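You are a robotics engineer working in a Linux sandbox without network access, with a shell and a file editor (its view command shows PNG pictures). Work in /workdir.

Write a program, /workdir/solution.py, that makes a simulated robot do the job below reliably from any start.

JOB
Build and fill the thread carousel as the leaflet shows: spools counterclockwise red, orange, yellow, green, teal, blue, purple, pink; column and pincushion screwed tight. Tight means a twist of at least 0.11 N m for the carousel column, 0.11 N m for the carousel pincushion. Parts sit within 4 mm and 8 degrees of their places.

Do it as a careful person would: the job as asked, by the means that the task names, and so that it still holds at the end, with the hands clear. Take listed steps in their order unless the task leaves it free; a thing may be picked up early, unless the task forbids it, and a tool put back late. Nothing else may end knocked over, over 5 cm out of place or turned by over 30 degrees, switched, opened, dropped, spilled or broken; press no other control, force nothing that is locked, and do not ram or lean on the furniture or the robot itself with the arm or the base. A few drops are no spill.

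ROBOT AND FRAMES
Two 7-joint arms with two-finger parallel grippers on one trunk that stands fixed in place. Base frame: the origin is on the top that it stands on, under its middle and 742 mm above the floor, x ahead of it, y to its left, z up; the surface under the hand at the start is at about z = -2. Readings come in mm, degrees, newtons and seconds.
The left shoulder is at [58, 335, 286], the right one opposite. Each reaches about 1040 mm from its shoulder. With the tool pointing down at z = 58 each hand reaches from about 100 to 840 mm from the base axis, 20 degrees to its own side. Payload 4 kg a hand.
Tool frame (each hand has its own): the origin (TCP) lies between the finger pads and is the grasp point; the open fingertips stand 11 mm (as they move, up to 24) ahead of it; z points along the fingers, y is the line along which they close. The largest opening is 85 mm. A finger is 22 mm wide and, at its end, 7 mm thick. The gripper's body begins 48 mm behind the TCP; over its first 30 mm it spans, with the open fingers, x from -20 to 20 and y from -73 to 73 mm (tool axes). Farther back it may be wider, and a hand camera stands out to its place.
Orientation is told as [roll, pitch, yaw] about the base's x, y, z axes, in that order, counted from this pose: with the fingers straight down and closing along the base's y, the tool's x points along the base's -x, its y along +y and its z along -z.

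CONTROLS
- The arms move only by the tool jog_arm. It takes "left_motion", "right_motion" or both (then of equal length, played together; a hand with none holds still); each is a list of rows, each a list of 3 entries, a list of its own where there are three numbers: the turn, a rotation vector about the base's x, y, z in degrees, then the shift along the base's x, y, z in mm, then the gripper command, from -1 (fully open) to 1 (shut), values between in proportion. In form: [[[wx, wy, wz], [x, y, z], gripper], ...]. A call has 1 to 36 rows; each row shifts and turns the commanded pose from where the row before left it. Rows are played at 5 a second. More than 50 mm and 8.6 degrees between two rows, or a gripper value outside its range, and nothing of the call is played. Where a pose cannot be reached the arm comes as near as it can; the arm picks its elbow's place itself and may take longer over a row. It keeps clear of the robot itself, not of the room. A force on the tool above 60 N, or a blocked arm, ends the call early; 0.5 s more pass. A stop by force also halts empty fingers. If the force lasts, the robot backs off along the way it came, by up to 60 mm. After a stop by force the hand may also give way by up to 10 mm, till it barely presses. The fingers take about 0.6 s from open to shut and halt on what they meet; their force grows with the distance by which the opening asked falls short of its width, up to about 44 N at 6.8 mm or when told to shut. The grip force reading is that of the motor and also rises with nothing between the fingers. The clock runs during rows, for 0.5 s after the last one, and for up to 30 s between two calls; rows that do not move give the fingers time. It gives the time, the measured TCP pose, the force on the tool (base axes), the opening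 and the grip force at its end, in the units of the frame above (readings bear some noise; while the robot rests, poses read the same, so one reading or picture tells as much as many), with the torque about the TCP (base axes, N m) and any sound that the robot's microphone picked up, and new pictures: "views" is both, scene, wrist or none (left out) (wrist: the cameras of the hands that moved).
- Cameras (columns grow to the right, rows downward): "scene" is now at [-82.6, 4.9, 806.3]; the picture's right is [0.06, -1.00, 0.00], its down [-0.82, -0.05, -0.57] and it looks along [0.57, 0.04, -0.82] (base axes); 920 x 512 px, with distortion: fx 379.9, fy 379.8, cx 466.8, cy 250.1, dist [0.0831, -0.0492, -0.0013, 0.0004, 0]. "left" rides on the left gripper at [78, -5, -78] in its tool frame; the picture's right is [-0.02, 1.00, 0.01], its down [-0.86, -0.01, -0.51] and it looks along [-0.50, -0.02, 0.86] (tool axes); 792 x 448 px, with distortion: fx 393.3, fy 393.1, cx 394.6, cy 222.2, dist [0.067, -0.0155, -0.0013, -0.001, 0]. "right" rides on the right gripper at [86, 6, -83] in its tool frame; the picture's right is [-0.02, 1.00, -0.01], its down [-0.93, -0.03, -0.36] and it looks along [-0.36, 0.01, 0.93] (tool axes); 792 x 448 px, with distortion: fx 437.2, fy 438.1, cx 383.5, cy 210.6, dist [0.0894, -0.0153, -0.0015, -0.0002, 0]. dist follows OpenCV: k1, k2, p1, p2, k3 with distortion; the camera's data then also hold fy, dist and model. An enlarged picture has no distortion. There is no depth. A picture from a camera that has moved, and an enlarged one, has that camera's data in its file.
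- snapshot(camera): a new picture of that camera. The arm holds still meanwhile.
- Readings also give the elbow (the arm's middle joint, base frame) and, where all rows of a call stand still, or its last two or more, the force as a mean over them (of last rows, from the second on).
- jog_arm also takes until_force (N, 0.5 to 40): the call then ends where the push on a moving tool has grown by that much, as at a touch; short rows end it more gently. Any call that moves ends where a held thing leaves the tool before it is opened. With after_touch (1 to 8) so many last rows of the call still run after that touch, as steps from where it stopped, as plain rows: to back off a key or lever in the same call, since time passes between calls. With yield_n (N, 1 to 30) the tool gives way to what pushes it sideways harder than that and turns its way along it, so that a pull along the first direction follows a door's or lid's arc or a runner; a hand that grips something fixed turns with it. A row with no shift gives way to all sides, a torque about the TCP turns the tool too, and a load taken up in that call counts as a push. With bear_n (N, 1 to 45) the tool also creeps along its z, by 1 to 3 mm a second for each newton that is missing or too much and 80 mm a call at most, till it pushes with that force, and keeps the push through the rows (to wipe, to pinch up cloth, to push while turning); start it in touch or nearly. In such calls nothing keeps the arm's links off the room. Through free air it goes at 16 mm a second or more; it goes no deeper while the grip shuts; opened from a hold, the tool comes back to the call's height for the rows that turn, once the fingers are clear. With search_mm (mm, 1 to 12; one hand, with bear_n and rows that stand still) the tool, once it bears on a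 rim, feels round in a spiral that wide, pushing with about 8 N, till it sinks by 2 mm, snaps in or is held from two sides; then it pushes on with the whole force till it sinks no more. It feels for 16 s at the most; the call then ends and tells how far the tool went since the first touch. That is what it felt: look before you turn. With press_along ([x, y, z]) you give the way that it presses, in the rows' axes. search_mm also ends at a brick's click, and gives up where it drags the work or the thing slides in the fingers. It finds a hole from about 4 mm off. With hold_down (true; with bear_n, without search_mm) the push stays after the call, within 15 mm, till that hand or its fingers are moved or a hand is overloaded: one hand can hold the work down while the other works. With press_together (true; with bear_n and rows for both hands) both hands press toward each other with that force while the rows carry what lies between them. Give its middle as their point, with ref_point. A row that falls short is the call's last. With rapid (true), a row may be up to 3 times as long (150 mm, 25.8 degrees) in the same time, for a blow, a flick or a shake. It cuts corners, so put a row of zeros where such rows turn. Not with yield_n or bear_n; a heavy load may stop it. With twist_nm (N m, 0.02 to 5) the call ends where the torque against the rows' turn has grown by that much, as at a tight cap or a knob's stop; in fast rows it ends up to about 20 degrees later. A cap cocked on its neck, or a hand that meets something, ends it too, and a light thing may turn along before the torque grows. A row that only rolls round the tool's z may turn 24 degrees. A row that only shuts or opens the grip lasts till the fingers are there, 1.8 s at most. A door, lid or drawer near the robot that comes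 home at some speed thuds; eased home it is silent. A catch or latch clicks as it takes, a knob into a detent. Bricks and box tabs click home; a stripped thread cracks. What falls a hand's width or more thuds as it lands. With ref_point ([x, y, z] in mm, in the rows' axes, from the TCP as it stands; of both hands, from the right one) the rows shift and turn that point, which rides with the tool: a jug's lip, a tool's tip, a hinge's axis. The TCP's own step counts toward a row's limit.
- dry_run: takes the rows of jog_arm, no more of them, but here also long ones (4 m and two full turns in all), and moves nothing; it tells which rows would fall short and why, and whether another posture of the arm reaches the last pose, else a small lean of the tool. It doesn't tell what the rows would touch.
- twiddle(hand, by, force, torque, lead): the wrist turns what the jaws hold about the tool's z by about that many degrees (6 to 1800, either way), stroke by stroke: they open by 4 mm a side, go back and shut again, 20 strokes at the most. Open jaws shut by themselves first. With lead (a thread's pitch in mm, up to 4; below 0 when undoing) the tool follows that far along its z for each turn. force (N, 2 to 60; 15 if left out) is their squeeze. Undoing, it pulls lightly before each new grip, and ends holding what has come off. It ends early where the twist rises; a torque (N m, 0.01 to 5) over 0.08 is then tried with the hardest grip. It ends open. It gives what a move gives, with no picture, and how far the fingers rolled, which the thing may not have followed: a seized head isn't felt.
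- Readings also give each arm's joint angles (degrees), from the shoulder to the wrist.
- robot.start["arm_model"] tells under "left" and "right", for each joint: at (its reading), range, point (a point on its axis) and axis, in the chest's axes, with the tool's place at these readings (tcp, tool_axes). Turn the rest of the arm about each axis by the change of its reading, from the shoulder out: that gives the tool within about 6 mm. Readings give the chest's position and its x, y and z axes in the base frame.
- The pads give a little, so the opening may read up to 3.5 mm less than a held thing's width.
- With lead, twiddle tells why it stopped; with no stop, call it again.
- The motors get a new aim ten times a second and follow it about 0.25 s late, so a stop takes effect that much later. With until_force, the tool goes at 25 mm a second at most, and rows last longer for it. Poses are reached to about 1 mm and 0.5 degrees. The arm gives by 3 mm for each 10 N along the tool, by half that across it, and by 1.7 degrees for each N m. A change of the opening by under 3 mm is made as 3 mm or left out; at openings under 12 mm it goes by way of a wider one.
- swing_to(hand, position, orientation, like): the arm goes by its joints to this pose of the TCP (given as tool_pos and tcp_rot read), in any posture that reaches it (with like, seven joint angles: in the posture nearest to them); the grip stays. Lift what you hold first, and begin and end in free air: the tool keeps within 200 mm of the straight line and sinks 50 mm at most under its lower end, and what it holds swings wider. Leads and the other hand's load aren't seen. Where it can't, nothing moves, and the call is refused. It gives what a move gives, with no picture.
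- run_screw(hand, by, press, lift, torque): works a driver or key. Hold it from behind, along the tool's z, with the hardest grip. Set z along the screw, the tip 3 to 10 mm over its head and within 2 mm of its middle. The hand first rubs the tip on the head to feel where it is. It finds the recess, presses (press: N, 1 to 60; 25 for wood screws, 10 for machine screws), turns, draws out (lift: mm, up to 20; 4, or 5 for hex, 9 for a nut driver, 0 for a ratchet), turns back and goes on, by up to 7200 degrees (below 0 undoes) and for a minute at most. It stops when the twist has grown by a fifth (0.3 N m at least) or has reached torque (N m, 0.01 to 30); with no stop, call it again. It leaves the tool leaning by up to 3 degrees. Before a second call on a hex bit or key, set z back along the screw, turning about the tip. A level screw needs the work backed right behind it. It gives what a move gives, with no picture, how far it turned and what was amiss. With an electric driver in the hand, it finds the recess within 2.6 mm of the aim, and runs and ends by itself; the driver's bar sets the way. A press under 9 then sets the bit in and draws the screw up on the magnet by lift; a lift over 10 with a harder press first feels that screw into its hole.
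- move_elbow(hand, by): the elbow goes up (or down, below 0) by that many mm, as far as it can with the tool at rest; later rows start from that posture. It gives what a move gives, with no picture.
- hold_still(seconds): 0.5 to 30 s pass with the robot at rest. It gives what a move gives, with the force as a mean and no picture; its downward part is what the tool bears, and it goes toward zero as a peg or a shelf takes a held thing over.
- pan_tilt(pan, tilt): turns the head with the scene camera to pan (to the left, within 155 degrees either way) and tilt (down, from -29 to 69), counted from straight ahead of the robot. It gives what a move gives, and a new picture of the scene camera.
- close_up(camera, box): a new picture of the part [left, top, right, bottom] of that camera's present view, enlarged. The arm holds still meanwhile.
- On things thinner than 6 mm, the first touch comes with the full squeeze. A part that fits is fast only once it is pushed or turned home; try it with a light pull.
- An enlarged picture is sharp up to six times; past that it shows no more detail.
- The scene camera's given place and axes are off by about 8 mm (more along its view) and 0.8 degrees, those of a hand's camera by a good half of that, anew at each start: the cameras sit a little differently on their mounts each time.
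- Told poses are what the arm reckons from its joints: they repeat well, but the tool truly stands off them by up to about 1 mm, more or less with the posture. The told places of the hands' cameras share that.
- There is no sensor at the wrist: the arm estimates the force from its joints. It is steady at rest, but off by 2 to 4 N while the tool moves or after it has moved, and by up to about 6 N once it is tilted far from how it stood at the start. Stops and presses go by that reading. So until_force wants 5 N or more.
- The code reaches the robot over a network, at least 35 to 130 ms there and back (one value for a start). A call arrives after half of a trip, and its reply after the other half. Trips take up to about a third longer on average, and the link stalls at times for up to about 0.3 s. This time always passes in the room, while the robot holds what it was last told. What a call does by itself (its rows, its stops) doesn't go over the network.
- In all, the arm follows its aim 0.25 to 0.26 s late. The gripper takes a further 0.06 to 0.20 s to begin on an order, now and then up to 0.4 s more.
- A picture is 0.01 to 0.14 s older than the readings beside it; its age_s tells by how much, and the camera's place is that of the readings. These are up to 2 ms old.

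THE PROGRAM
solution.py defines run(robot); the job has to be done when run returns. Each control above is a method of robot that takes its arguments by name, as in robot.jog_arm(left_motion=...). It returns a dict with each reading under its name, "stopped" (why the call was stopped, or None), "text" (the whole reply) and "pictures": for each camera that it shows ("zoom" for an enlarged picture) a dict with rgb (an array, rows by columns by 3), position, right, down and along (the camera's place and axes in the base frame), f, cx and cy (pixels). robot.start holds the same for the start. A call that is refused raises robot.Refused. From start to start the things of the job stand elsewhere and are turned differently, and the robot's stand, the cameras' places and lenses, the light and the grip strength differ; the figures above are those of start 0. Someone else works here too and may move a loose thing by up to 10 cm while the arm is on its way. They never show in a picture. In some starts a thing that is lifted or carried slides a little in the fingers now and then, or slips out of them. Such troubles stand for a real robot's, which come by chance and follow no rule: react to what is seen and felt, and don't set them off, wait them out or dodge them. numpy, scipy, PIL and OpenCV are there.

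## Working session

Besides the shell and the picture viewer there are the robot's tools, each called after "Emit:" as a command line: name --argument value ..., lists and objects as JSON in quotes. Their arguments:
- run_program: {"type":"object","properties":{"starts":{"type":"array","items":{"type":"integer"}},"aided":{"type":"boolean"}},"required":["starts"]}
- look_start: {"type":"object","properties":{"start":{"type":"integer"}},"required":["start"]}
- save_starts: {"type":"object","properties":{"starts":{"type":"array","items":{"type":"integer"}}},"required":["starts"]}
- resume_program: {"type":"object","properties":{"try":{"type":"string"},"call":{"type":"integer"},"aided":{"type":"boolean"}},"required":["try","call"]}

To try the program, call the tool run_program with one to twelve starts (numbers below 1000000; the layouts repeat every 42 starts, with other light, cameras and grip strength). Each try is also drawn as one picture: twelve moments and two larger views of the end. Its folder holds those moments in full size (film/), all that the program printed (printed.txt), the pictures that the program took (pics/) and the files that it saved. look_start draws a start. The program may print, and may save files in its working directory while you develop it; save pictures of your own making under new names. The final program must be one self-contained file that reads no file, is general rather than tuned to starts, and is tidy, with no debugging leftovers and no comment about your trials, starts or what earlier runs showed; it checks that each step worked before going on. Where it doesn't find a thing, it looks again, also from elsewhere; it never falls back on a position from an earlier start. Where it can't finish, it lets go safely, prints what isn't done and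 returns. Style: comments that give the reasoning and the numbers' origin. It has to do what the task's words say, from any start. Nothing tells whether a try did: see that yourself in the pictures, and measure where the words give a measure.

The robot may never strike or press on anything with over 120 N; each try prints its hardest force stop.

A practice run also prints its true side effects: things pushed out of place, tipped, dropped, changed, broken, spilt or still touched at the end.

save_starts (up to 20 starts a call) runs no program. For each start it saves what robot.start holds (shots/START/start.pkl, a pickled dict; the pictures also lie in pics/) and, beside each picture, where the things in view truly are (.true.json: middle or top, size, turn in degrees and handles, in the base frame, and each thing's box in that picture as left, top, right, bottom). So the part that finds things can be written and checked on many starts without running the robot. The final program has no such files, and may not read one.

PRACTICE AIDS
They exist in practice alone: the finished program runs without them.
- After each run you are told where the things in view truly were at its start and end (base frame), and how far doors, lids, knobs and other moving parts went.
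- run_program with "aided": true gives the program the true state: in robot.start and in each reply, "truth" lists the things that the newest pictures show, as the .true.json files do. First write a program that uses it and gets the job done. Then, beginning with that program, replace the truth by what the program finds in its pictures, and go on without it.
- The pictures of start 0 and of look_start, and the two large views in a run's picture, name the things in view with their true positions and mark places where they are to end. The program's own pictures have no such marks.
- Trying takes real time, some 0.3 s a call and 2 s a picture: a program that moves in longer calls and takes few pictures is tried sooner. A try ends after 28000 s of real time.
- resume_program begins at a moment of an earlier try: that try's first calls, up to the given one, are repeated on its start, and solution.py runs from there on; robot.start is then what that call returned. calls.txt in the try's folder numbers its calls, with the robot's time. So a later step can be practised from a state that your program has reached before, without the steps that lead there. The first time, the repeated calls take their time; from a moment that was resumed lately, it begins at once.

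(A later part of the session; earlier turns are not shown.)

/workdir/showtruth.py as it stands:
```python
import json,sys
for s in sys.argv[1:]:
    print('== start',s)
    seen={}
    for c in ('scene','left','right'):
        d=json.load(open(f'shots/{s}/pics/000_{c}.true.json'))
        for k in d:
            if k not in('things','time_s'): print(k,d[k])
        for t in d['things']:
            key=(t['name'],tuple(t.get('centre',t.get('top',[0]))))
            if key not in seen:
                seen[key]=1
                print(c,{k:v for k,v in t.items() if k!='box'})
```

```bash
cd /workdir; ls runs/004_start0 runs/004_start0/*/; cat runs/004_start0/calls.txt | cut -c1-200; head -c 5000 runs/004_start0/printed.txt
```

```text
runs/004_start0:
calls.txt
film
film.png
pics
printed.txt
solution.py

runs/004_start0/film/:
00_0s.png
01_0s.png
02_0s.png
03_5s.png
04_5s.png
05_5s.png
06_5s.png
07_5s.png
08_5s.png
09_10s.png
10_10s.png
11_10s.png

runs/004_start0/pics/:
000_left.json
000_left.png
000_right.json
000_right.png
000_scene.json
000_scene.png
005_left.json
005_left.png
006_zoom.json
006_zoom.png
007_zoom.json
007_zoom.png
008_zoom.json
008_zoom.png
009_zoom.json
009_zoom.png
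010_zoom.json
010_zoom.png
011_zoom.json
011_zoom.png
1 3.2 s jog_arm
2 5.5 s jog_arm
3 8.4 s jog_arm
4 9.8 s jog_arm
5 9.8 s close_up
6 9.8 s close_up
7 9.9 s close_up
8 10.0 s close_up
9 10.0 s close_up
10 10.1 s close_up
time: 3.2
left_tool_pos: [500.8, 99.5, 279.7]
left_tcp_rot: [0.1, 0.0, 90.1]
left_wrist_force: [1.9, -1.8, 1.5]
left_torque: [0.29, 0.34, -0.14]
left_opening: 85.1
left_finger_force: 0.1
left_joint angles: [8.3, 30.8, -32.9, 75.1, 16.4, 78.8, 49.3]
left_elbow: [270.9, 305.9, 648.9]
right_tool_pos: [429.3, -164.2, 305.7]
right_tcp_rot: [0.0, 0.0, 0.0]
right_wrist_force: [0.2, 0.1, -0.1]
right_torque: [0.01, 0.0, -0.04]
right_opening: 85.1
right_finger_force: 0.0
right_joint angles: [-8.5, 19.0, -44.6, 89.6, 13.6, 76.9, 142.4]
right_elbow: [190.8, -357.0, 685.1]
left joints allow a turn about the tool's z of: [160.0, -250.0]
chest position: [0.0, -0.0, 285.6]
chest axes: [[1.0, 0.0, 0.0], [0.0, 1.0, 0.0], [0.0, 0.0, 1.0]]
head pan, tilt: [3.6, 55.4]

time: 5.5
left_tool_pos: [500.5, 99.6, 279.6]
left_tcp_rot: [0.1, 0.0, 90.0]
left_wrist_force: [1.9, -1.7, 1.5]
left_torque: [0.29, 0.35, -0.15]
left_opening: 85.1
left_finger_force: 0.1
left_joint angles: [8.3, 30.8, -32.9, 75.2, 16.4, 78.8, 49.4]
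left_elbow: [270.9, 305.9, 648.9]
right_tool_pos: [430.3, -349.5, 300.1]
right_tcp_rot: [0.0, 0.0, 0.0]
right_wrist_force: [-0.7, 0.0, -0.9]
right_torque: [0.04, -0.11, 0.0]
right_opening: 85.1
right_finger_force: 0.2
right_joint angles: [-35.6, 13.1, -40.1, 96.3, 8.8, 73.8, 173.8]
right_elbow: [131.1, -389.0, 696.8]
right joints allow a turn about the tool's z of: [360.0, 0.0]
chest position: [0.0, -0.0, 285.6]
chest axes: [[1.0, 0.0, 0.0], [0.0, 1.0, 0.0], [0.0, 0.0, 1.0]]
head pan, tilt: [3.6, 55.4]

time: 8.4
left_tool_pos: [400.0, -29.7, 249.5]
left_tcp_rot: [0.0, -0.1, 179.1]
left_wrist_force: [2.1, -4.0, 0.1]
left_torque: [0.67, 0.47, -0.35]
left_opening: 85.1
left_finger_force: 0.0
left_joint angles: [38.5, 28.7, -12.8, 80.0, 6.4, 72.1, -50.9]
left_elbow: [220.8, 209.0, 656.0]
right_tool_pos: [430.2, -349.7, 300.0]
right_tcp_rot: [0.0, 0.0, 0.0]
right_wrist_force: [-0.8, -0.1, -0.8]
right_torque: [0.05, -0.11, 0.0]
right_opening: 85.1
right_finger_force: 0.1
right_joint angles: [-35.6, 13.1, -40.1, 96.3, 8.8, 73.8, 173.8]
right_elbow: [131.1, -389.0, 696.8]
left joints allow a turn about the tool's z of: [270.0, -180.0]
chest position: [0.0, -0.0, 285.6]
chest axes: [[1.0, 0.0, 0.0], [0.0, 1.0, 0.0], [0.0, 0.0, 1.0]]
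head pan, tilt: [3.6, 55.4]

time: 9.8
left_tool_pos: [400.3, -30.1, 250.8]
left_tcp_rot: [0.1, -24.8, 178.9]
left_wrist_force: [1.7, -3.9, -1.3]
left_torque: [0.85, 0.1, -0.39]
left_opening: 85.1
left_finger_force: 0.1
left_joint angles: [30.4, 43.9, -15.9, 58.4, -5.7, 97.3, -42.5]
left_elbow: [313.0, 187.9, 590.1]
right_tool_pos: [430.2, -349.6, 300.1]
right_tcp_rot: [0.0, 0.0, 0.0]
right_wrist_force: [-0.7, -0.1, -0.9]
right_torque: [0.05, -0.11, 0.0]
right_opening: 85.1
right_finger_force: 0.0
right_joint angles: [-35.6, 13.1, -40.1, 96.3, 8.8, 73.8, 173.8]
right_elbow: [130.0, -389.2, 697.1]
left joints allow a turn about the tool's z of: [260.0, -150.0]
chest position: [0.0, -0.0, 285.6]
chest axes: [[1.0, 0.0, 0.0], [0.0, 1.0, 0.0], [0.0, 0.0, 1.0]]
head pan, tilt: [3.6, 55.4]

2.50 times; it has an f, cx and cy of its own
{'zoom': {'position': array([503. , -26.6, 288.8]), 'right': array([-0.0438, -0.9991,  0.0029]), 'down': array([-0.5693,  0.0273,  0.8216]), 'along': array([-0.821 ,  0.0343, -0.5699]), 'f': 984.8, 'cx': 139.0, 'cy': 55.4, 'age_s': 0.028, 'rgb': (447, 792, 3)}}
{'zoom': {'position': array([-82.5,   4.9, 806.3]), 'right': array([ 0.0624, -0.9981,  0.    ]), 'down': array([-0.8217, -0.0514, -0.5676]), 'along': array([ 0.5665,  0.0354, -0.8233]), 'f': 1217.8, 'cx': 733.5, 'cy': 255.6, 'age_s': 0.032, 'rgb': (511, 920, 3)}}
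[{'name': 'carousel base', 'centre': [407.0, -19.0, 46.0], 'size': [140.0, 140.0, 75.0], 'yaw': 122.0, 'tilt': 0, 'foot_top_z': [8.0, 83.0]}, {'name': 'bearing ring', 'centre': [630.0, -262.0, 11.0], 'size': [34.0, 32.0, 12.0], 'yaw': -20.0, 'tilt': 25, 'foot_top_z': [-4.0, 25.0]}, {'name': 'large turntable', 'centre': [444.0, -276.0, 28.0], 'size': [180.0, 180.0, 40.0], 'yaw': -177.0, 'tilt': 0, 'foot_top_z': [8.0, 48.0]}, {'name': 'carousel spool', 'centre': [597.0, 48.0, 30.0], 'size': [31.0, 29.0, 44.0], 'yaw': 64.0, 'tilt': 0, 'foot_top_z': [8.0, 52.0]}, {'name': 'carousel spool', 'centre': [560.0, 210.0, 30.0], 'size': [31.0, 29.0, 44.0], 'yaw': -107.0, 'tilt': 0, 'foot_top_z': [8.0, 52.0]}, {'name': 'carousel spool', 'centre': [438.0, 265.0, 30.0], 'size': [31.0, 29.0, 44.0], 'yaw': 94.0, 'tilt': 0, 'foot_top_z': [8.0, 52.0]}, {'name': 'carousel spool', 'centre': [347.0, 265.0, 30.0], 'size': [31.0, 29.0, 44.0], 'yaw': -146.0, 'tilt': 0, 'foot_top_z': [8.0, 52.0]}, {'name': 'carousel spool', 'centre': [585.0, 371.0, 30.0], 'size': [31.0, 29.0, 44.0], 'yaw': -50.0, 'tilt': 0, 'foot_top_z': [8.0, 52.0]}, {'name': 'carousel spool', 'centre': [631.0, 324.0, 13.0], 'size': [31.0, 29.0, 44.0], 'yaw': -93.0, 'tilt': 90, 'foot_top_z': [-6.0, 32.0]}, {'name': 'carousel spool', 'centre': [310.0, 160.0, 30.0], 'size': [31.0, 29.0, 44.0], 'yaw': -163.0, 'tilt': 
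```

View /workdir/runs/004_start0/film.png

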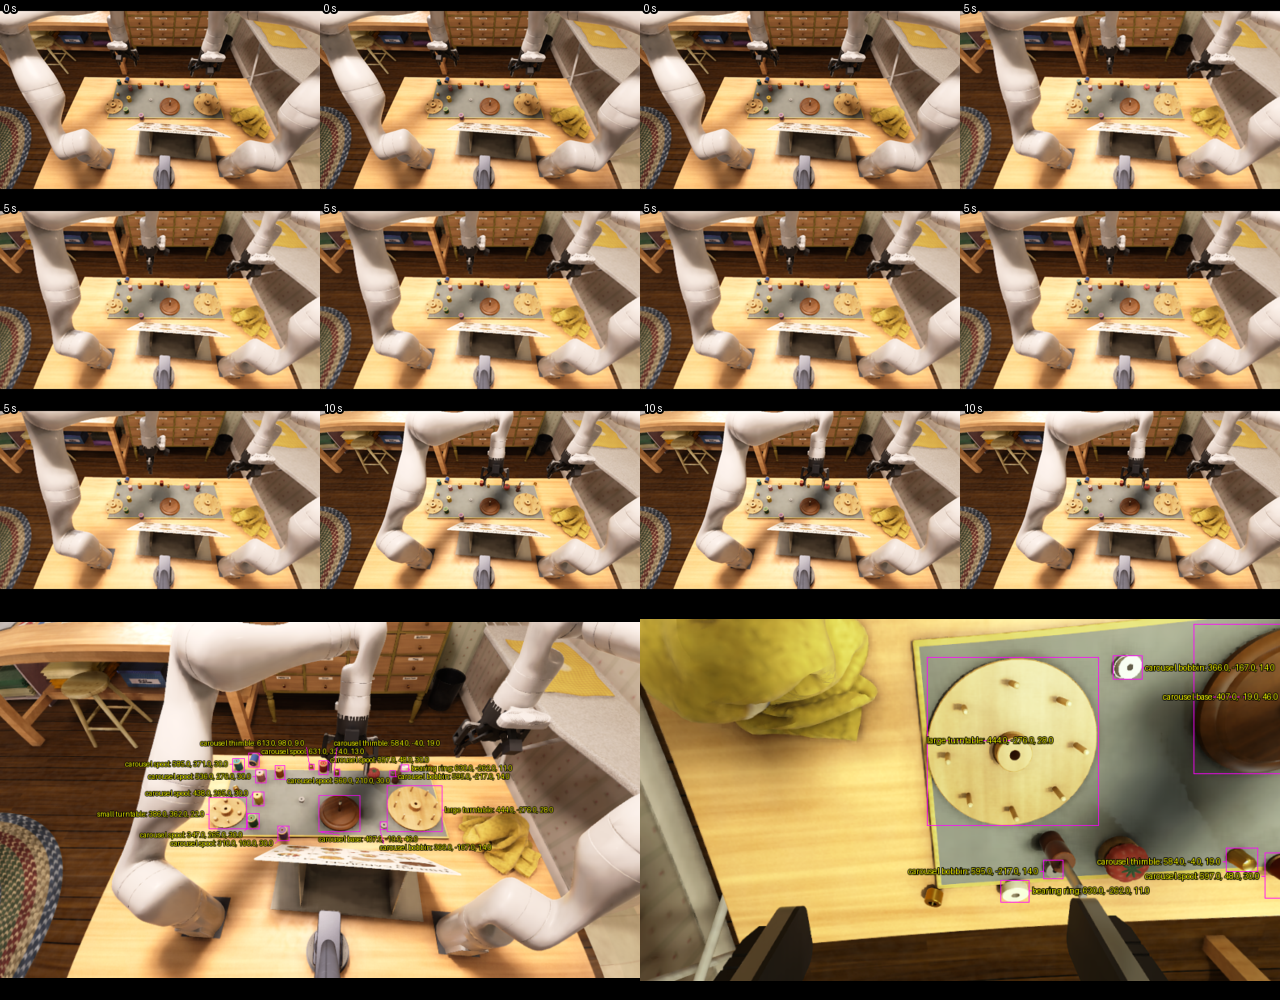

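```bash
cd /workdir; python3 -c "
from PIL import Image
d='runs/004_start0/pics/'
Image.open(d+'005_left.png').rotate(180).resize((1584,896),Image.LANCZOS).save('pics/leaf.png')
im=Image.new('RGB',(1584,896))
for i,n in enumerate(['009','008','007','006']):
    im.paste(Image.open(d+n+'_zoom.png').rotate(180),((i%2)*792,(i//2)*448))
im.save('pics/leaf4.png')
im=Image.new('RGB',(920,1024))
for i,n in enumerate(['010','011']):
    im.paste(Image.open(d+n+'_zoom.png'),(0,i*512))
im.save('pics/sc.png')
"
```

```text
(no output)
```

View /workdir/pics/leaf.png

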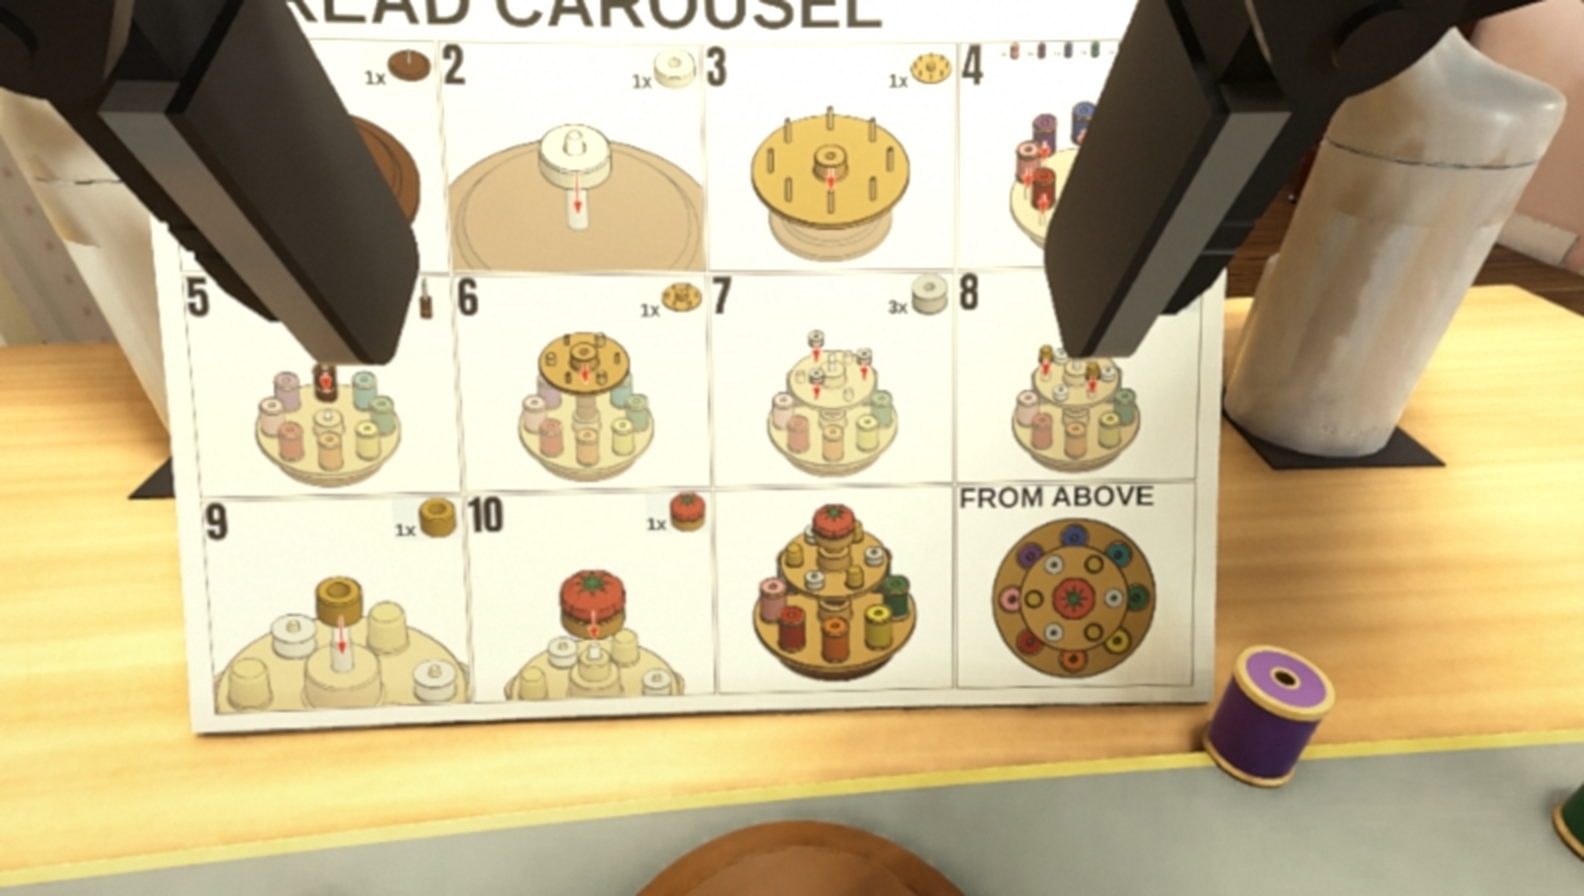

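View /workdir/pics/leaf4.png

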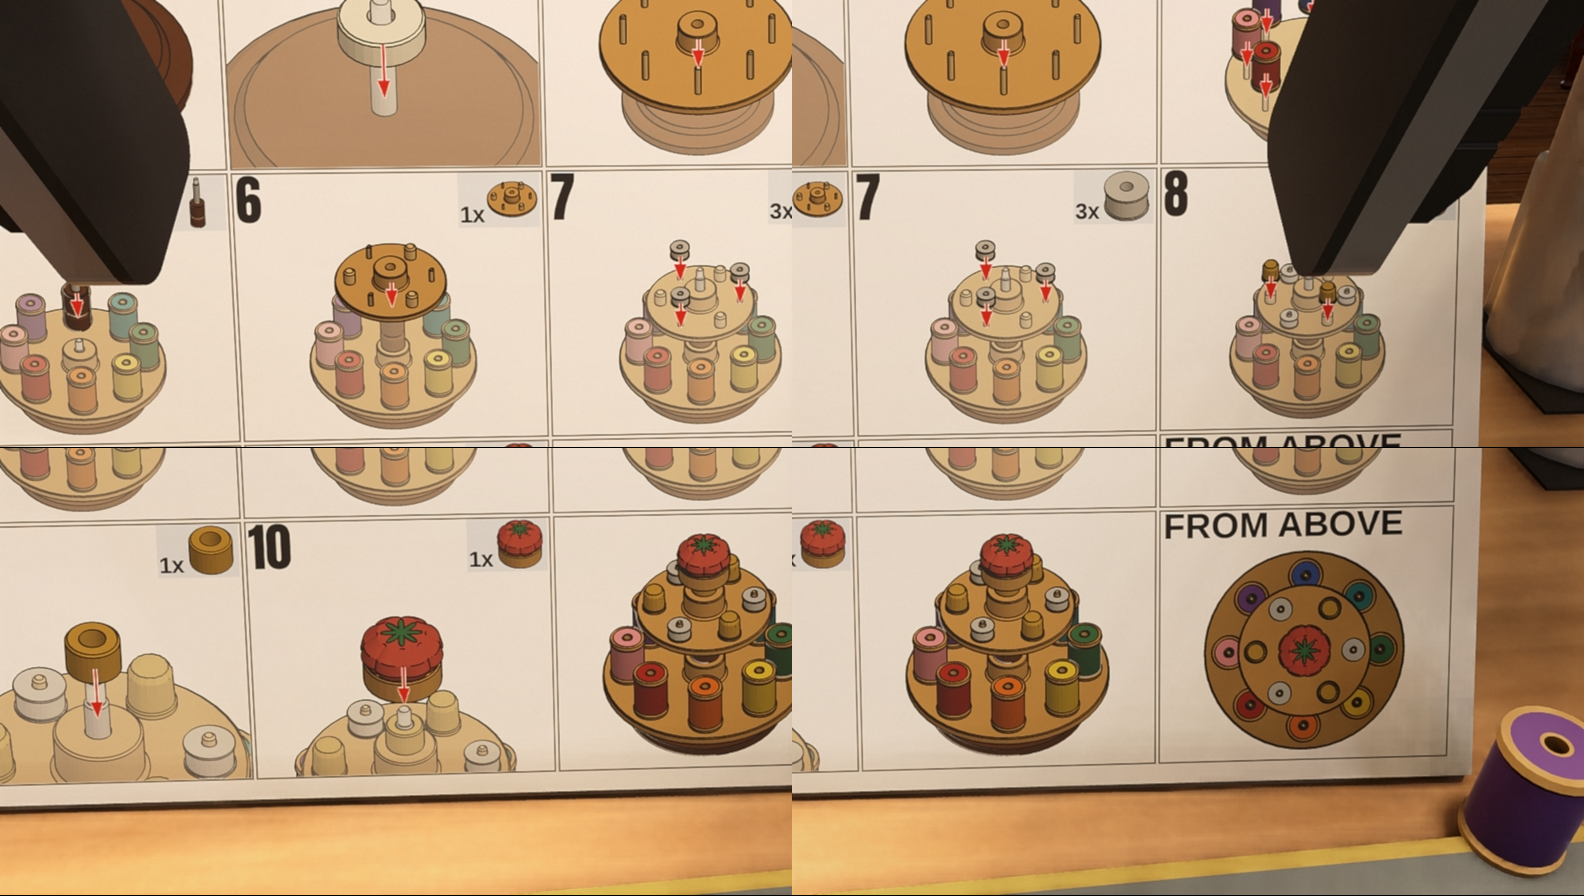

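View /workdir/pics/sc.png

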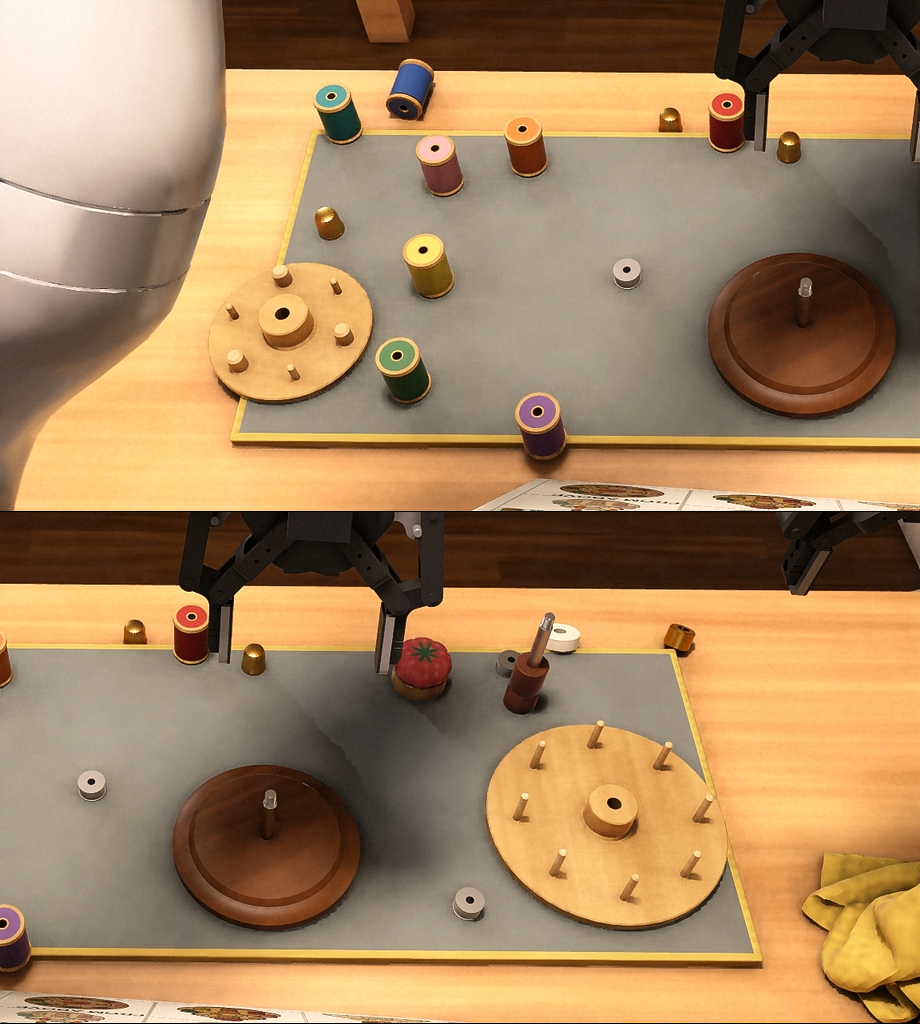

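```bash
cd /workdir; cat > solution.py <<'E'
import numpy as np
from scipy.spatial.transform import Rotation as Rot
def run(robot):
    st=[robot.start]
    def move(h,p,rpy,g=-1,**k):
        r=st[0]
        p0=np.array(r[h+'_tool_pos']);R0=Rot.from_euler('xyz',r[h+'_tcp_rot'],degrees=True)
        R1=Rot.from_euler('xyz',rpy,degrees=True)
        w=(R1*R0.inv()).as_rotvec(degrees=True);d=np.array(p)-p0
        n=int(max(1,np.ceil(np.linalg.norm(w)/8),np.ceil(np.linalg.norm(d)/40)))
        r=robot.jog_arm(**{h+'_motion':[[list(w/n),list(d/n),g]]*n},**k)
        st[0]=r
        return r
    move('left',[500,100,280],[0,0,90])
    move('right',[430,-350,300],[0,0,20])
    move('left',[450,-30,300],[0,0,179])
    move('left',[450,-30,300],[0,-35,179],views='wrist')
    for box in ([220,100,400,200],[380,100,560,200],[220,180,400,280],[380,180,560,280],[220,260,400,360],[380,260,560,360]):
        r=robot.close_up(camera='left',box=box)
E
python3 -c "
from PIL import Image
for k in range(2):
    im=Image.new('RGB',(1560,1300))
    for i in range(10):
        im.paste(Image.open(f'shots/{k*10+i}/pics/000_scene.png').crop((200,160,720,334)).resize((780,260),Image.LANCZOS),((i%2)*780,(i//2)*260))
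    im.save(f'pics/ov{k}.png')
"
```

```text
(no output)
```

Emit:
run_program --starts '[0]' --aided true

```text
start 0: the program ran to its end; ended at 10 s after 10 calls; force stops 0; side effects: none; picture: runs/005_start0/film.png
truly, at the start (base frame, mm): carousel base middle [407.0, -19.0, 46.0], turned 122.0 degrees; bearing ring middle [630.0, -262.0, 11.0], turned -20.0 degrees; large turntable middle [444.0, -276.0, 28.0], turned -177.0 degrees; carousel spool middle [597.0, 48.0, 30.0], turned 64.0 degrees; carousel spool middle [560.0, 210.0, 30.0], turned -107.0 degrees; carousel spool middle [438.0, 265.0, 30.0], turned 94.0 degrees; carousel spool middle [347.0, 265.0, 30.0], turned -146.0 degrees; carousel spool middle [585.0, 371.0, 30.0], turned -50.0 degrees; carousel spool middle [631.0, 324.0, 13.0], turned -93.0 degrees; carousel spool middle [310.0, 160.0, 30.0], turned -163.0 degrees; carousel spool middle [536.0, 276.0, 30.0], turned 98.0 degrees; small turntable middle [386.0, 362.0, 22.0], turned 81.0 degrees; carousel bobbin middle [595.0, -217.0, 14.0], turned -145.0 degrees; carousel thimble middle [584.0, -4.0, 19.0], turned -95.0 degrees; carousel bobbin middle [366.0, -167.0, 14.0], turned 46.0 degrees; carousel thimble middle [613.0, 98.0, 9.0], turned 166.0 degrees
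truly, at the end (base frame, mm): carousel base middle [407.0, -19.0, 46.0], turned 122.0 degrees; bearing ring middle [630.0, -262.0, 11.0], turned -20.0 degrees; large turntable middle [444.0, -276.0, 28.0], turned -177.0 degrees; carousel spool middle [597.0, 48.0, 30.0], turned 64.0 degrees; carousel spool middle [560.0, 210.0, 30.0], turned -107.0 degrees; carousel spool middle [438.0, 265.0, 30.0], turned 94.0 degrees; carousel spool middle [347.0, 265.0, 30.0], turned -146.0 degrees; carousel spool middle [585.0, 371.0, 30.0], turned -50.0 degrees; carousel spool middle [631.0, 324.0, 13.0], turned -93.0 degrees; carousel spool middle [310.0, 160.0, 30.0], turned -163.0 degrees; carousel spool middle [536.0, 276.0, 30.0], turned 98.0 degrees; small turntable middle [386.0, 362.0, 22.0], turned 81.0 degrees; carousel bobbin middle [595.0, -217.0, 14.0], turned -145.0 degrees; carousel thimble middle [584.0, -4.0, 19.0], turned -95.0 degrees; carousel bobbin middle [366.0, -167.0, 14.0], turned 46.0 degrees; carousel thimble middle [613.0, 98.0, 9.0], turned 166.0 degrees
```

View /workdir/pics/ov0.png

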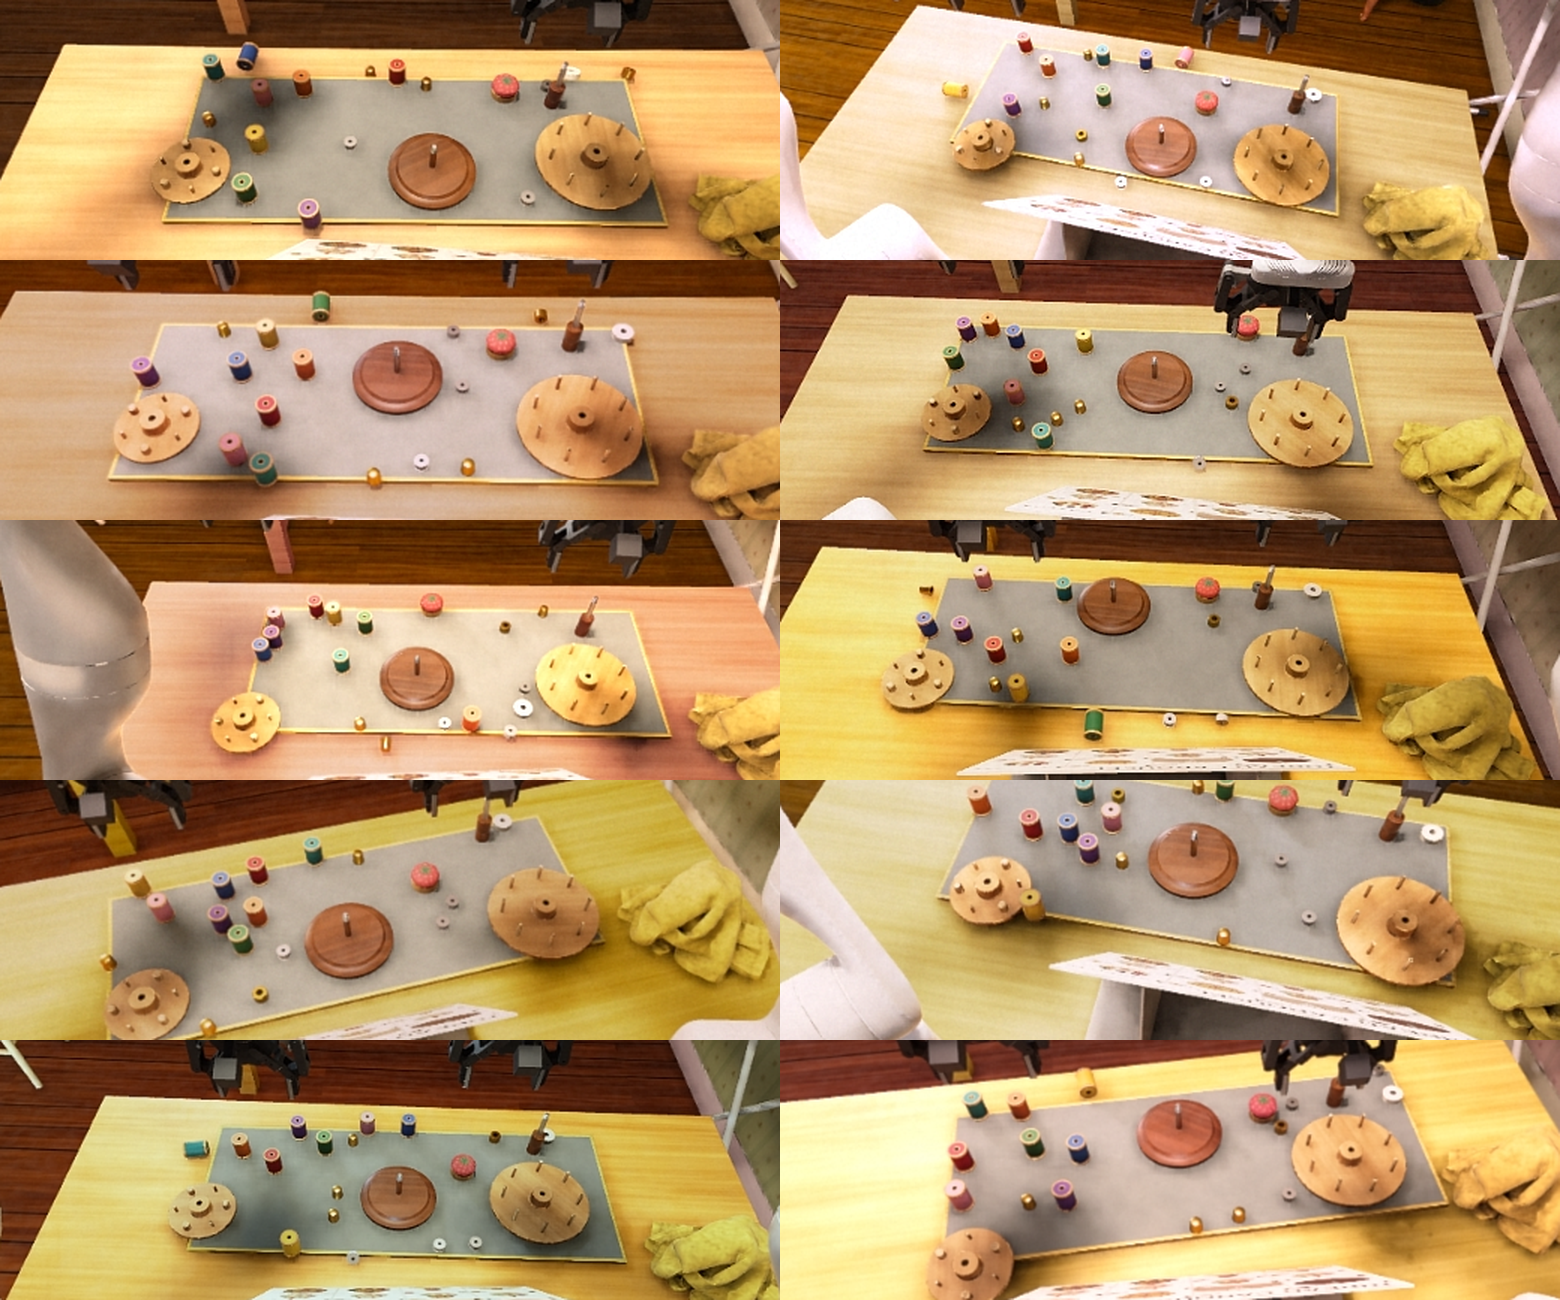

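View /workdir/pics/ov1.png

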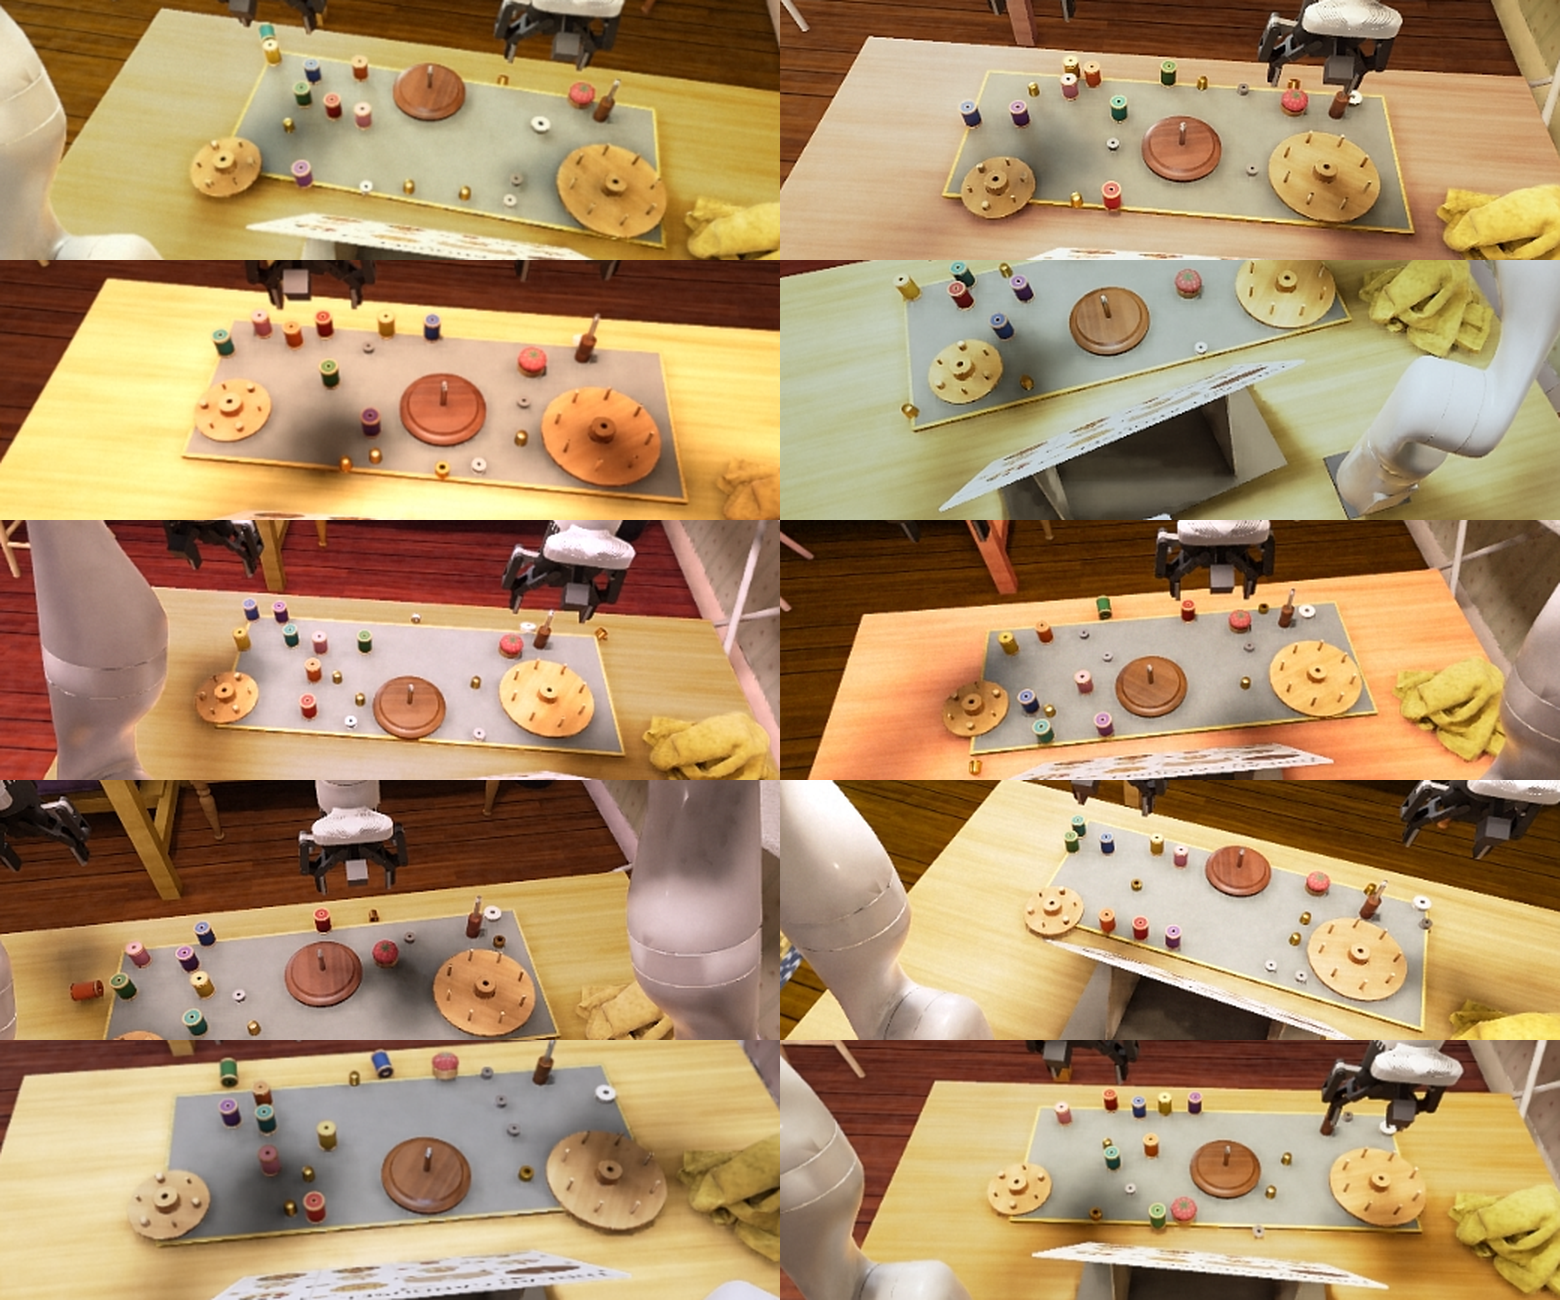

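```bash
cd /workdir; ls runs/005_start0/pics/; python3 -c "
from PIL import Image
d='runs/005_start0/pics/'
im=Image.new('RGB',(1584,896+448))
for i,n in enumerate(['011','010','009','008','007','006']):
    im.paste(Image.open(d+n+'_zoom.png').rotate(180),((i%2)*792,(i//2)*448))
im.save('pics/leaf4.png')
"; python3 showtruth.py $(seq 0 19) | grep -v "'tilt': 0" | cut -c1-170; python3 - <<'E'
import pickle,numpy as np
from scipy.spatial.transform import Rotation as Rot
for s in range(20):
    d=pickle.load(open(f'/workdir/shots/{s}/start.pkl','rb'))
    o=[]
    for h in('left','right'):
        R=Rot.from_euler('xyz',d[h+'_tcp_rot'],degrees=True).as_matrix()@np.diag([-1,1,-1])
        p=d['pictures'][h]
        o+=[np.round(d[h+'_tool_pos']),np.round(R.T@(p['position']-d[h+'_tool_pos'])),np.round(R.T@p['along'],2),p['f'],p['rgb'].shape[:2]]
    p=d['pictures']['scene']
    print(s,*o,p['position'],p['f'],d['head pan, tilt'])
E
```

```text
000_left.json
000_left.png
000_right.json
000_right.png
000_scene.json
000_scene.png
005_left.json
005_left.png
006_zoom.json
006_zoom.png
007_zoom.json
007_zoom.png
008_zoom.json
008_zoom.png
009_zoom.json
009_zoom.png
010_zoom.json
010_zoom.png
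011_zoom.json
011_zoom.png
== start 0
scene {'name': 'bearing ring', 'centre': [630.0, -262.0, 11.0], 'size': [34.0, 32.0, 12.0], 'yaw': -20.0, 'tilt': 25, 'foot_top_z': [-4.0, 25.0]}
scene {'name': 'carousel spool', 'centre': [631.0, 324.0, 13.0], 'size': [31.0, 29.0, 44.0], 'yaw': -93.0, 'tilt': 90, 'foot_top_z': [-6.0, 32.0]}
== start 1
scene {'name': 'carousel spool', 'centre': [513.0, 516.0, 9.0], 'size': [31.0, 29.0, 44.0], 'yaw': -5.0, 'tilt': 90, 'foot_top_z': [-12.0, 30.0]}
scene {'name': 'carousel spool', 'centre': [668.0, 37.0, 9.0], 'size': [31.0, 29.0, 44.0], 'yaw': -106.0, 'tilt': 90, 'foot_top_z': [-6.0, 23.0]}
== start 2
scene {'name': 'carousel spool', 'centre': [672.0, 177.0, 13.0], 'size': [31.0, 29.0, 44.0], 'yaw': 94.0, 'tilt': 90, 'foot_top_z': [-6.0, 33.0]}
== start 3
scene {'name': 'bearing ring', 'centre': [660.0, -192.0, 10.0], 'size': [34.0, 32.0, 12.0], 'yaw': -117.0, 'tilt': 28, 'foot_top_z': [-6.0, 25.0]}
scene {'name': 'carousel bobbin', 'centre': [344.0, -11.0, 8.0], 'size': [21.0, 20.0, 12.0], 'yaw': 38.0, 'tilt': 45, 'foot_top_z': [-6.0, 22.0]}
== start 4
== start 5
scene {'name': 'carousel spool', 'centre': [343.0, 52.0, 6.0], 'size': [31.0, 29.0, 44.0], 'yaw': 88.0, 'tilt': 90, 'foot_top_z': [-9.0, 21.0]}
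scene {'name': 'carousel thimble', 'centre': [643.0, 389.0, 0.0], 'size': [19.0, 19.0, 22.0], 'yaw': 166.0, 'tilt': 89, 'foot_top_z': [-12.0, 13.0]}
scene {'name': 'carousel bobbin', 'centre': [354.0, -159.0, 1.0], 'size': [21.0, 20.0, 12.0], 'yaw': 83.0, 'tilt': 90, 'foot_top_z': [-9.0, 11.0]}
== start 6
== start 7
== start 8
scene {'name': 'carousel spool', 'centre': [556.0, 381.0, 12.0], 'size': [31.0, 29.0, 44.0], 'yaw': 10.0, 'tilt': 90, 'foot_top_z': [-8.0, 31.0]}
scene {'name': 'carousel bobbin', 'centre': [330.0, 57.0, 8.0], 'size': [21.0, 20.0, 12.0], 'yaw': -151.0, 'tilt': 46, 'foot_top_z': [-5.0, 22.0]}
== start 9
scene {'name': 'carousel spool', 'centre': [686.0, 116.0, 9.0], 'size': [31.0, 29.0, 44.0], 'yaw': -80.0, 'tilt': 90, 'foot_top_z': [-6.0, 24.0]}
scene {'name': 'small turntable', 'centre': [343.0, 277.0, 17.0], 'size': [120.0, 120.0, 28.0], 'yaw': 2.0, 'tilt': 9, 'foot_top_z': [-6.0, 40.0]}
== start 10
scene {'name': 'carousel spool', 'centre': [686.0, 408.0, 9.0], 'size': [31.0, 29.0, 44.0], 'yaw': -64.0, 'tilt': 90, 'foot_top_z': [-12.0, 30.0]}
== start 11
== start 12
scene {'name': 'bearing ring', 'centre': [607.0, -300.0, 8.0], 'size': [34.0, 32.0, 12.0], 'yaw': -15.0, 'tilt': 31, 'foot_top_z': [-6.0, 23.0]}
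== start 13
scene {'name': 'carousel spool', 'centre': [668.0, 49.0, 10.0], 'size': [31.0, 29.0, 44.0], 'yaw': 91.0, 'tilt': 90, 'foot_top_z': [-10.0, 29.0]}
== start 14
scene {'name': 'bearing ring', 'centre': [696.0, -155.0, 7.0], 'size': [34.0, 32.0, 12.0], 'yaw': -77.0, 'tilt': 27, 'foot_top_z': [-7.0, 20.0]}
scene {'name': 'carousel bobbin', 'centre': [677.0, 88.0, 4.0], 'size': [21.0, 20.0, 12.0], 'yaw': -90.0, 'tilt': 90, 'foot_top_z': [-6.0, 14.0]}
== start 15
scene {'name': 'carousel spool', 'centre': [643.0, 158.0, 7.0], 'size': [31.0, 29.0, 44.0], 'yaw': 101.0, 'tilt': 90, 'foot_top_z': [-8.0, 22.0]}
== start 16
scene {'name': 'carousel spool', 'centre': [496.0, 455.0, 5.0], 'size': [31.0, 29.0, 44.0], 'yaw': 4.0, 'tilt': 90, 'foot_top_z': [-16.0, 27.0]}
scene {'name': 'carousel thimble', 'centre': [607.0, -63.0, 0.0], 'size': [19.0, 19.0, 22.0], 'yaw': 96.0, 'tilt': 89, 'foot_top_z': [-14.0, 14.0]}
== start 17
== start 18
scene {'name': 'carousel spool', 'centre': [653.0, 223.0, 9.0], 'size': [31.0, 29.0, 44.0], 'yaw': 97.0, 'tilt': 90, 'foot_top_z': [-6.0, 24.0]}
scene {'name': 'carousel spool', 'centre': [662.0, -48.0, 9.0], 'size': [31.0, 29.0, 44.0], 'yaw': 104.0, 'tilt': 90, 'foot_top_z': [-10.0, 28.0]}
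== start 19
0 [523. 242. 274.] [ 77.  -5. -78.] [-0.5  -0.02  0.86] 393.3 (448, 792) [ 429. -164.  306.] [ 85.   4. -83.] [-0.36  0.    0.93] 437.2 (448, 792) [-82.6   4.9 806.3] 379.9 [3.6, 55.4]
1 [437. 324. 323.] [ 77.  -2. -78.] [-0.38  0.02  0.93] 418.0 (448, 792) [457. -52. 274.] [ 77.  -7. -78.] [-0.43  0.02  0.9 ] 434.0 (448, 792) [-84.5  10.  804.6] 316.1 [7.5, 56.6]
2 [389. 246. 353.] [ 82.  -6. -83.] [-0.35 -0.02  0.94] 398.3 (448, 792) [ 439. -138.  311.] [ 82.   1. -78.] [-0.51  0.04  0.86] 400.7 (448, 792) [-8.090e+01  7.000e-01  8.081e+02] 420.6 [0.5, 54.1]
3 [450. 306. 317.] [ 78.  -7. -81.] [-0.38 -0.05  0.92] 446.0 (448, 792) [368. -80. 323.] [ 82.  -1. -80.] [-0.48 -0.07  0.87] 404.1 (448, 792) [-81.7   7.6 807.5] 360.5 [5.5, 54.5]
4 [521. 349. 299.] [ 81.   4. -83.] [-0.4   0.06  0.92] 405.6 (448, 792) [ 429. -164.  350.] [ 80.  -5. -81.] [-0.45  0.03  0.89] 419.3 (448, 792) [-81.    8.5 808.4] 344.4 [6.1, 53.9]
5 [431. 160. 306.] [ 77.  -4. -79.] [-0.37 -0.01  0.93] 386.4 (448, 792) [ 489. -236.  279.] [ 75.  -7. -76.] [-0.51 -0.02  0.86] 373.5 (448, 792) [-81.   -0.9 807.9] 364.8 [-0.6, 54.2]
6 [494. 228. 263.] [ 78.  -5. -80.] [-0.39 -0.02  0.92] 400.7 (448, 792) [ 426. -172.  298.] [ 77.   0. -77.] [-0.42  0.05  0.91] 370.6 (448, 792) [-84.9 -12.7 804.7] 404.9 [-9.5, 56.6]
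7 [390. 245. 354.] [ 78.   2. -81.] [-0.47  0.07  0.88] 366.4 (448, 792) [ 437. -143.  261.] [ 76.   4. -82.] [-0.42  0.06  0.9 ] 394.8 (448, 792) [-87.5  12.8 802. ] 418.5 [10.1, 58.7]
8 [422. 182. 312.] [ 79.  -3. -82.] [-0.39 -0.06  0.92] 400.4 (448, 792) [ 437. -143.  329.] [ 85.  -2. -82.] [-0.36 -0.06  0.93] 382.7 (448, 792) [-81.6   2.4 807.2] 345.7 [1.7, 54.7]
9 [426. 172. 309.] [ 83.  -0. -78.] [-0.37  0.01  0.93] 391.6 (448, 792) [ 412. -204.  265.] [ 75.  -3. -76.] [-0.38  0.03  0.93] 356.8 (448, 792) [-84.1  -8.9 804.9] 411.5 [-6.6, 56.5]
10 [470. 273. 262.] [ 83.   1. -80.] [-0.44  0.06  0.9 ] 427.3 (448, 792) [ 447. -107.  273.] [ 81.   2. -83.] [-0.4  -0.02  0.91] 440.8 (448, 792) [-84.1  11.2 805.3] 356.1 [8.3, 56.1]
11 [485. 245. 312.] [ 74.  -3. -77.] [-0.39  0.07  0.92] 427.7 (448, 792) [ 443. -124.  269.] [ 75.  -4. -78.] [-0.42  0.02  0.91] 384.8 (448, 792) [-81.4   9.9 808.2] 370.6 [7.1, 54.0]
12 [445. 116. 276.] [ 75.  -4. -77.] [-0.42  0.    0.91] 361.9 (448, 792) [ 426. -172.  340.] [ 82.  -5. -83.] [-0.49 -0.03  0.87] 434.8 (448, 792) [-8.240e+01 -7.000e-01  8.063e+02] 400.7 [-0.6, 55.4]
13 [440. 135. 269.] [ 75.  -7. -81.] [-0.49 -0.06  0.87] 437.3 (448, 792) [ 475. -264.  328.] [ 85.   1. -81.] [-0.48 -0.02  0.88] 356.0 (448, 792) [-98.  -18.5 794. ] 349.8 [-16.6, 65.3]
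14 [480. 391. 269.] [ 80.  -5. -82.] [-0.36 -0.05  0.93] 365.7 (448, 792) [ 443. -120.  309.] [ 74.   1. -79.] [-0.5   0.04  0.86] 399.0 (448, 792) [-81.8  15.7 808.8] 329.5 [11.4, 53.6]
15 [480. 317. 349.] [ 80.   4. -82.] [-0.42 -0.05  0.91] 368.2 (448, 792) [373. -46. 336.] [ 81.   2. -78.] [-0.42 -0.05  0.91] 380.6 (448, 792) [-84.   -3.4 804.6] 323.3 [-2.6, 56.7]
16 [552. 406. 262.] [ 77.  -5. -78.] [-0.48 -0.04  0.88] 424.3 (448, 792) [459. -29. 251.] [ 77.   1. -79.] [-0.47 -0.01  0.88] 402.4 (448, 792) [-80.6 -11.2 809.4] 352.7 [-8.1, 53.2]
17 [405. 216. 355.] [ 77.   5. -79.] [-0.39 -0.04  0.92] 373.9 (448, 792) [ 488. -239.  311.] [ 73.  -5. -77.] [-0.5  -0.05  0.87] 442.3 (448, 792) [-84.3  19.1 806.7] 326.4 [14.2, 55.1]
18 [446. 111. 304.] [ 82.  -2. -77.] [-0.5   0.07  0.87] 352.7 (448, 792) [ 472. -270.  292.] [ 78.  -7. -80.] [-0.4  -0.06  0.91] 393.3 (448, 792) [-82.8  -4.5 805.9] 400.2 [-3.3, 55.7]
19 [408. 211. 320.] [ 84.   3. -80.] [-0.35 -0.03  0.94] 390.3 (448, 792) [ 420. -189.  272.] [ 84.  -8. -81.] [-0.39  0.05  0.92] 432.7 (448, 792) [-83.6  12.5 806. ] 326.3 [9.3, 55.6]
```

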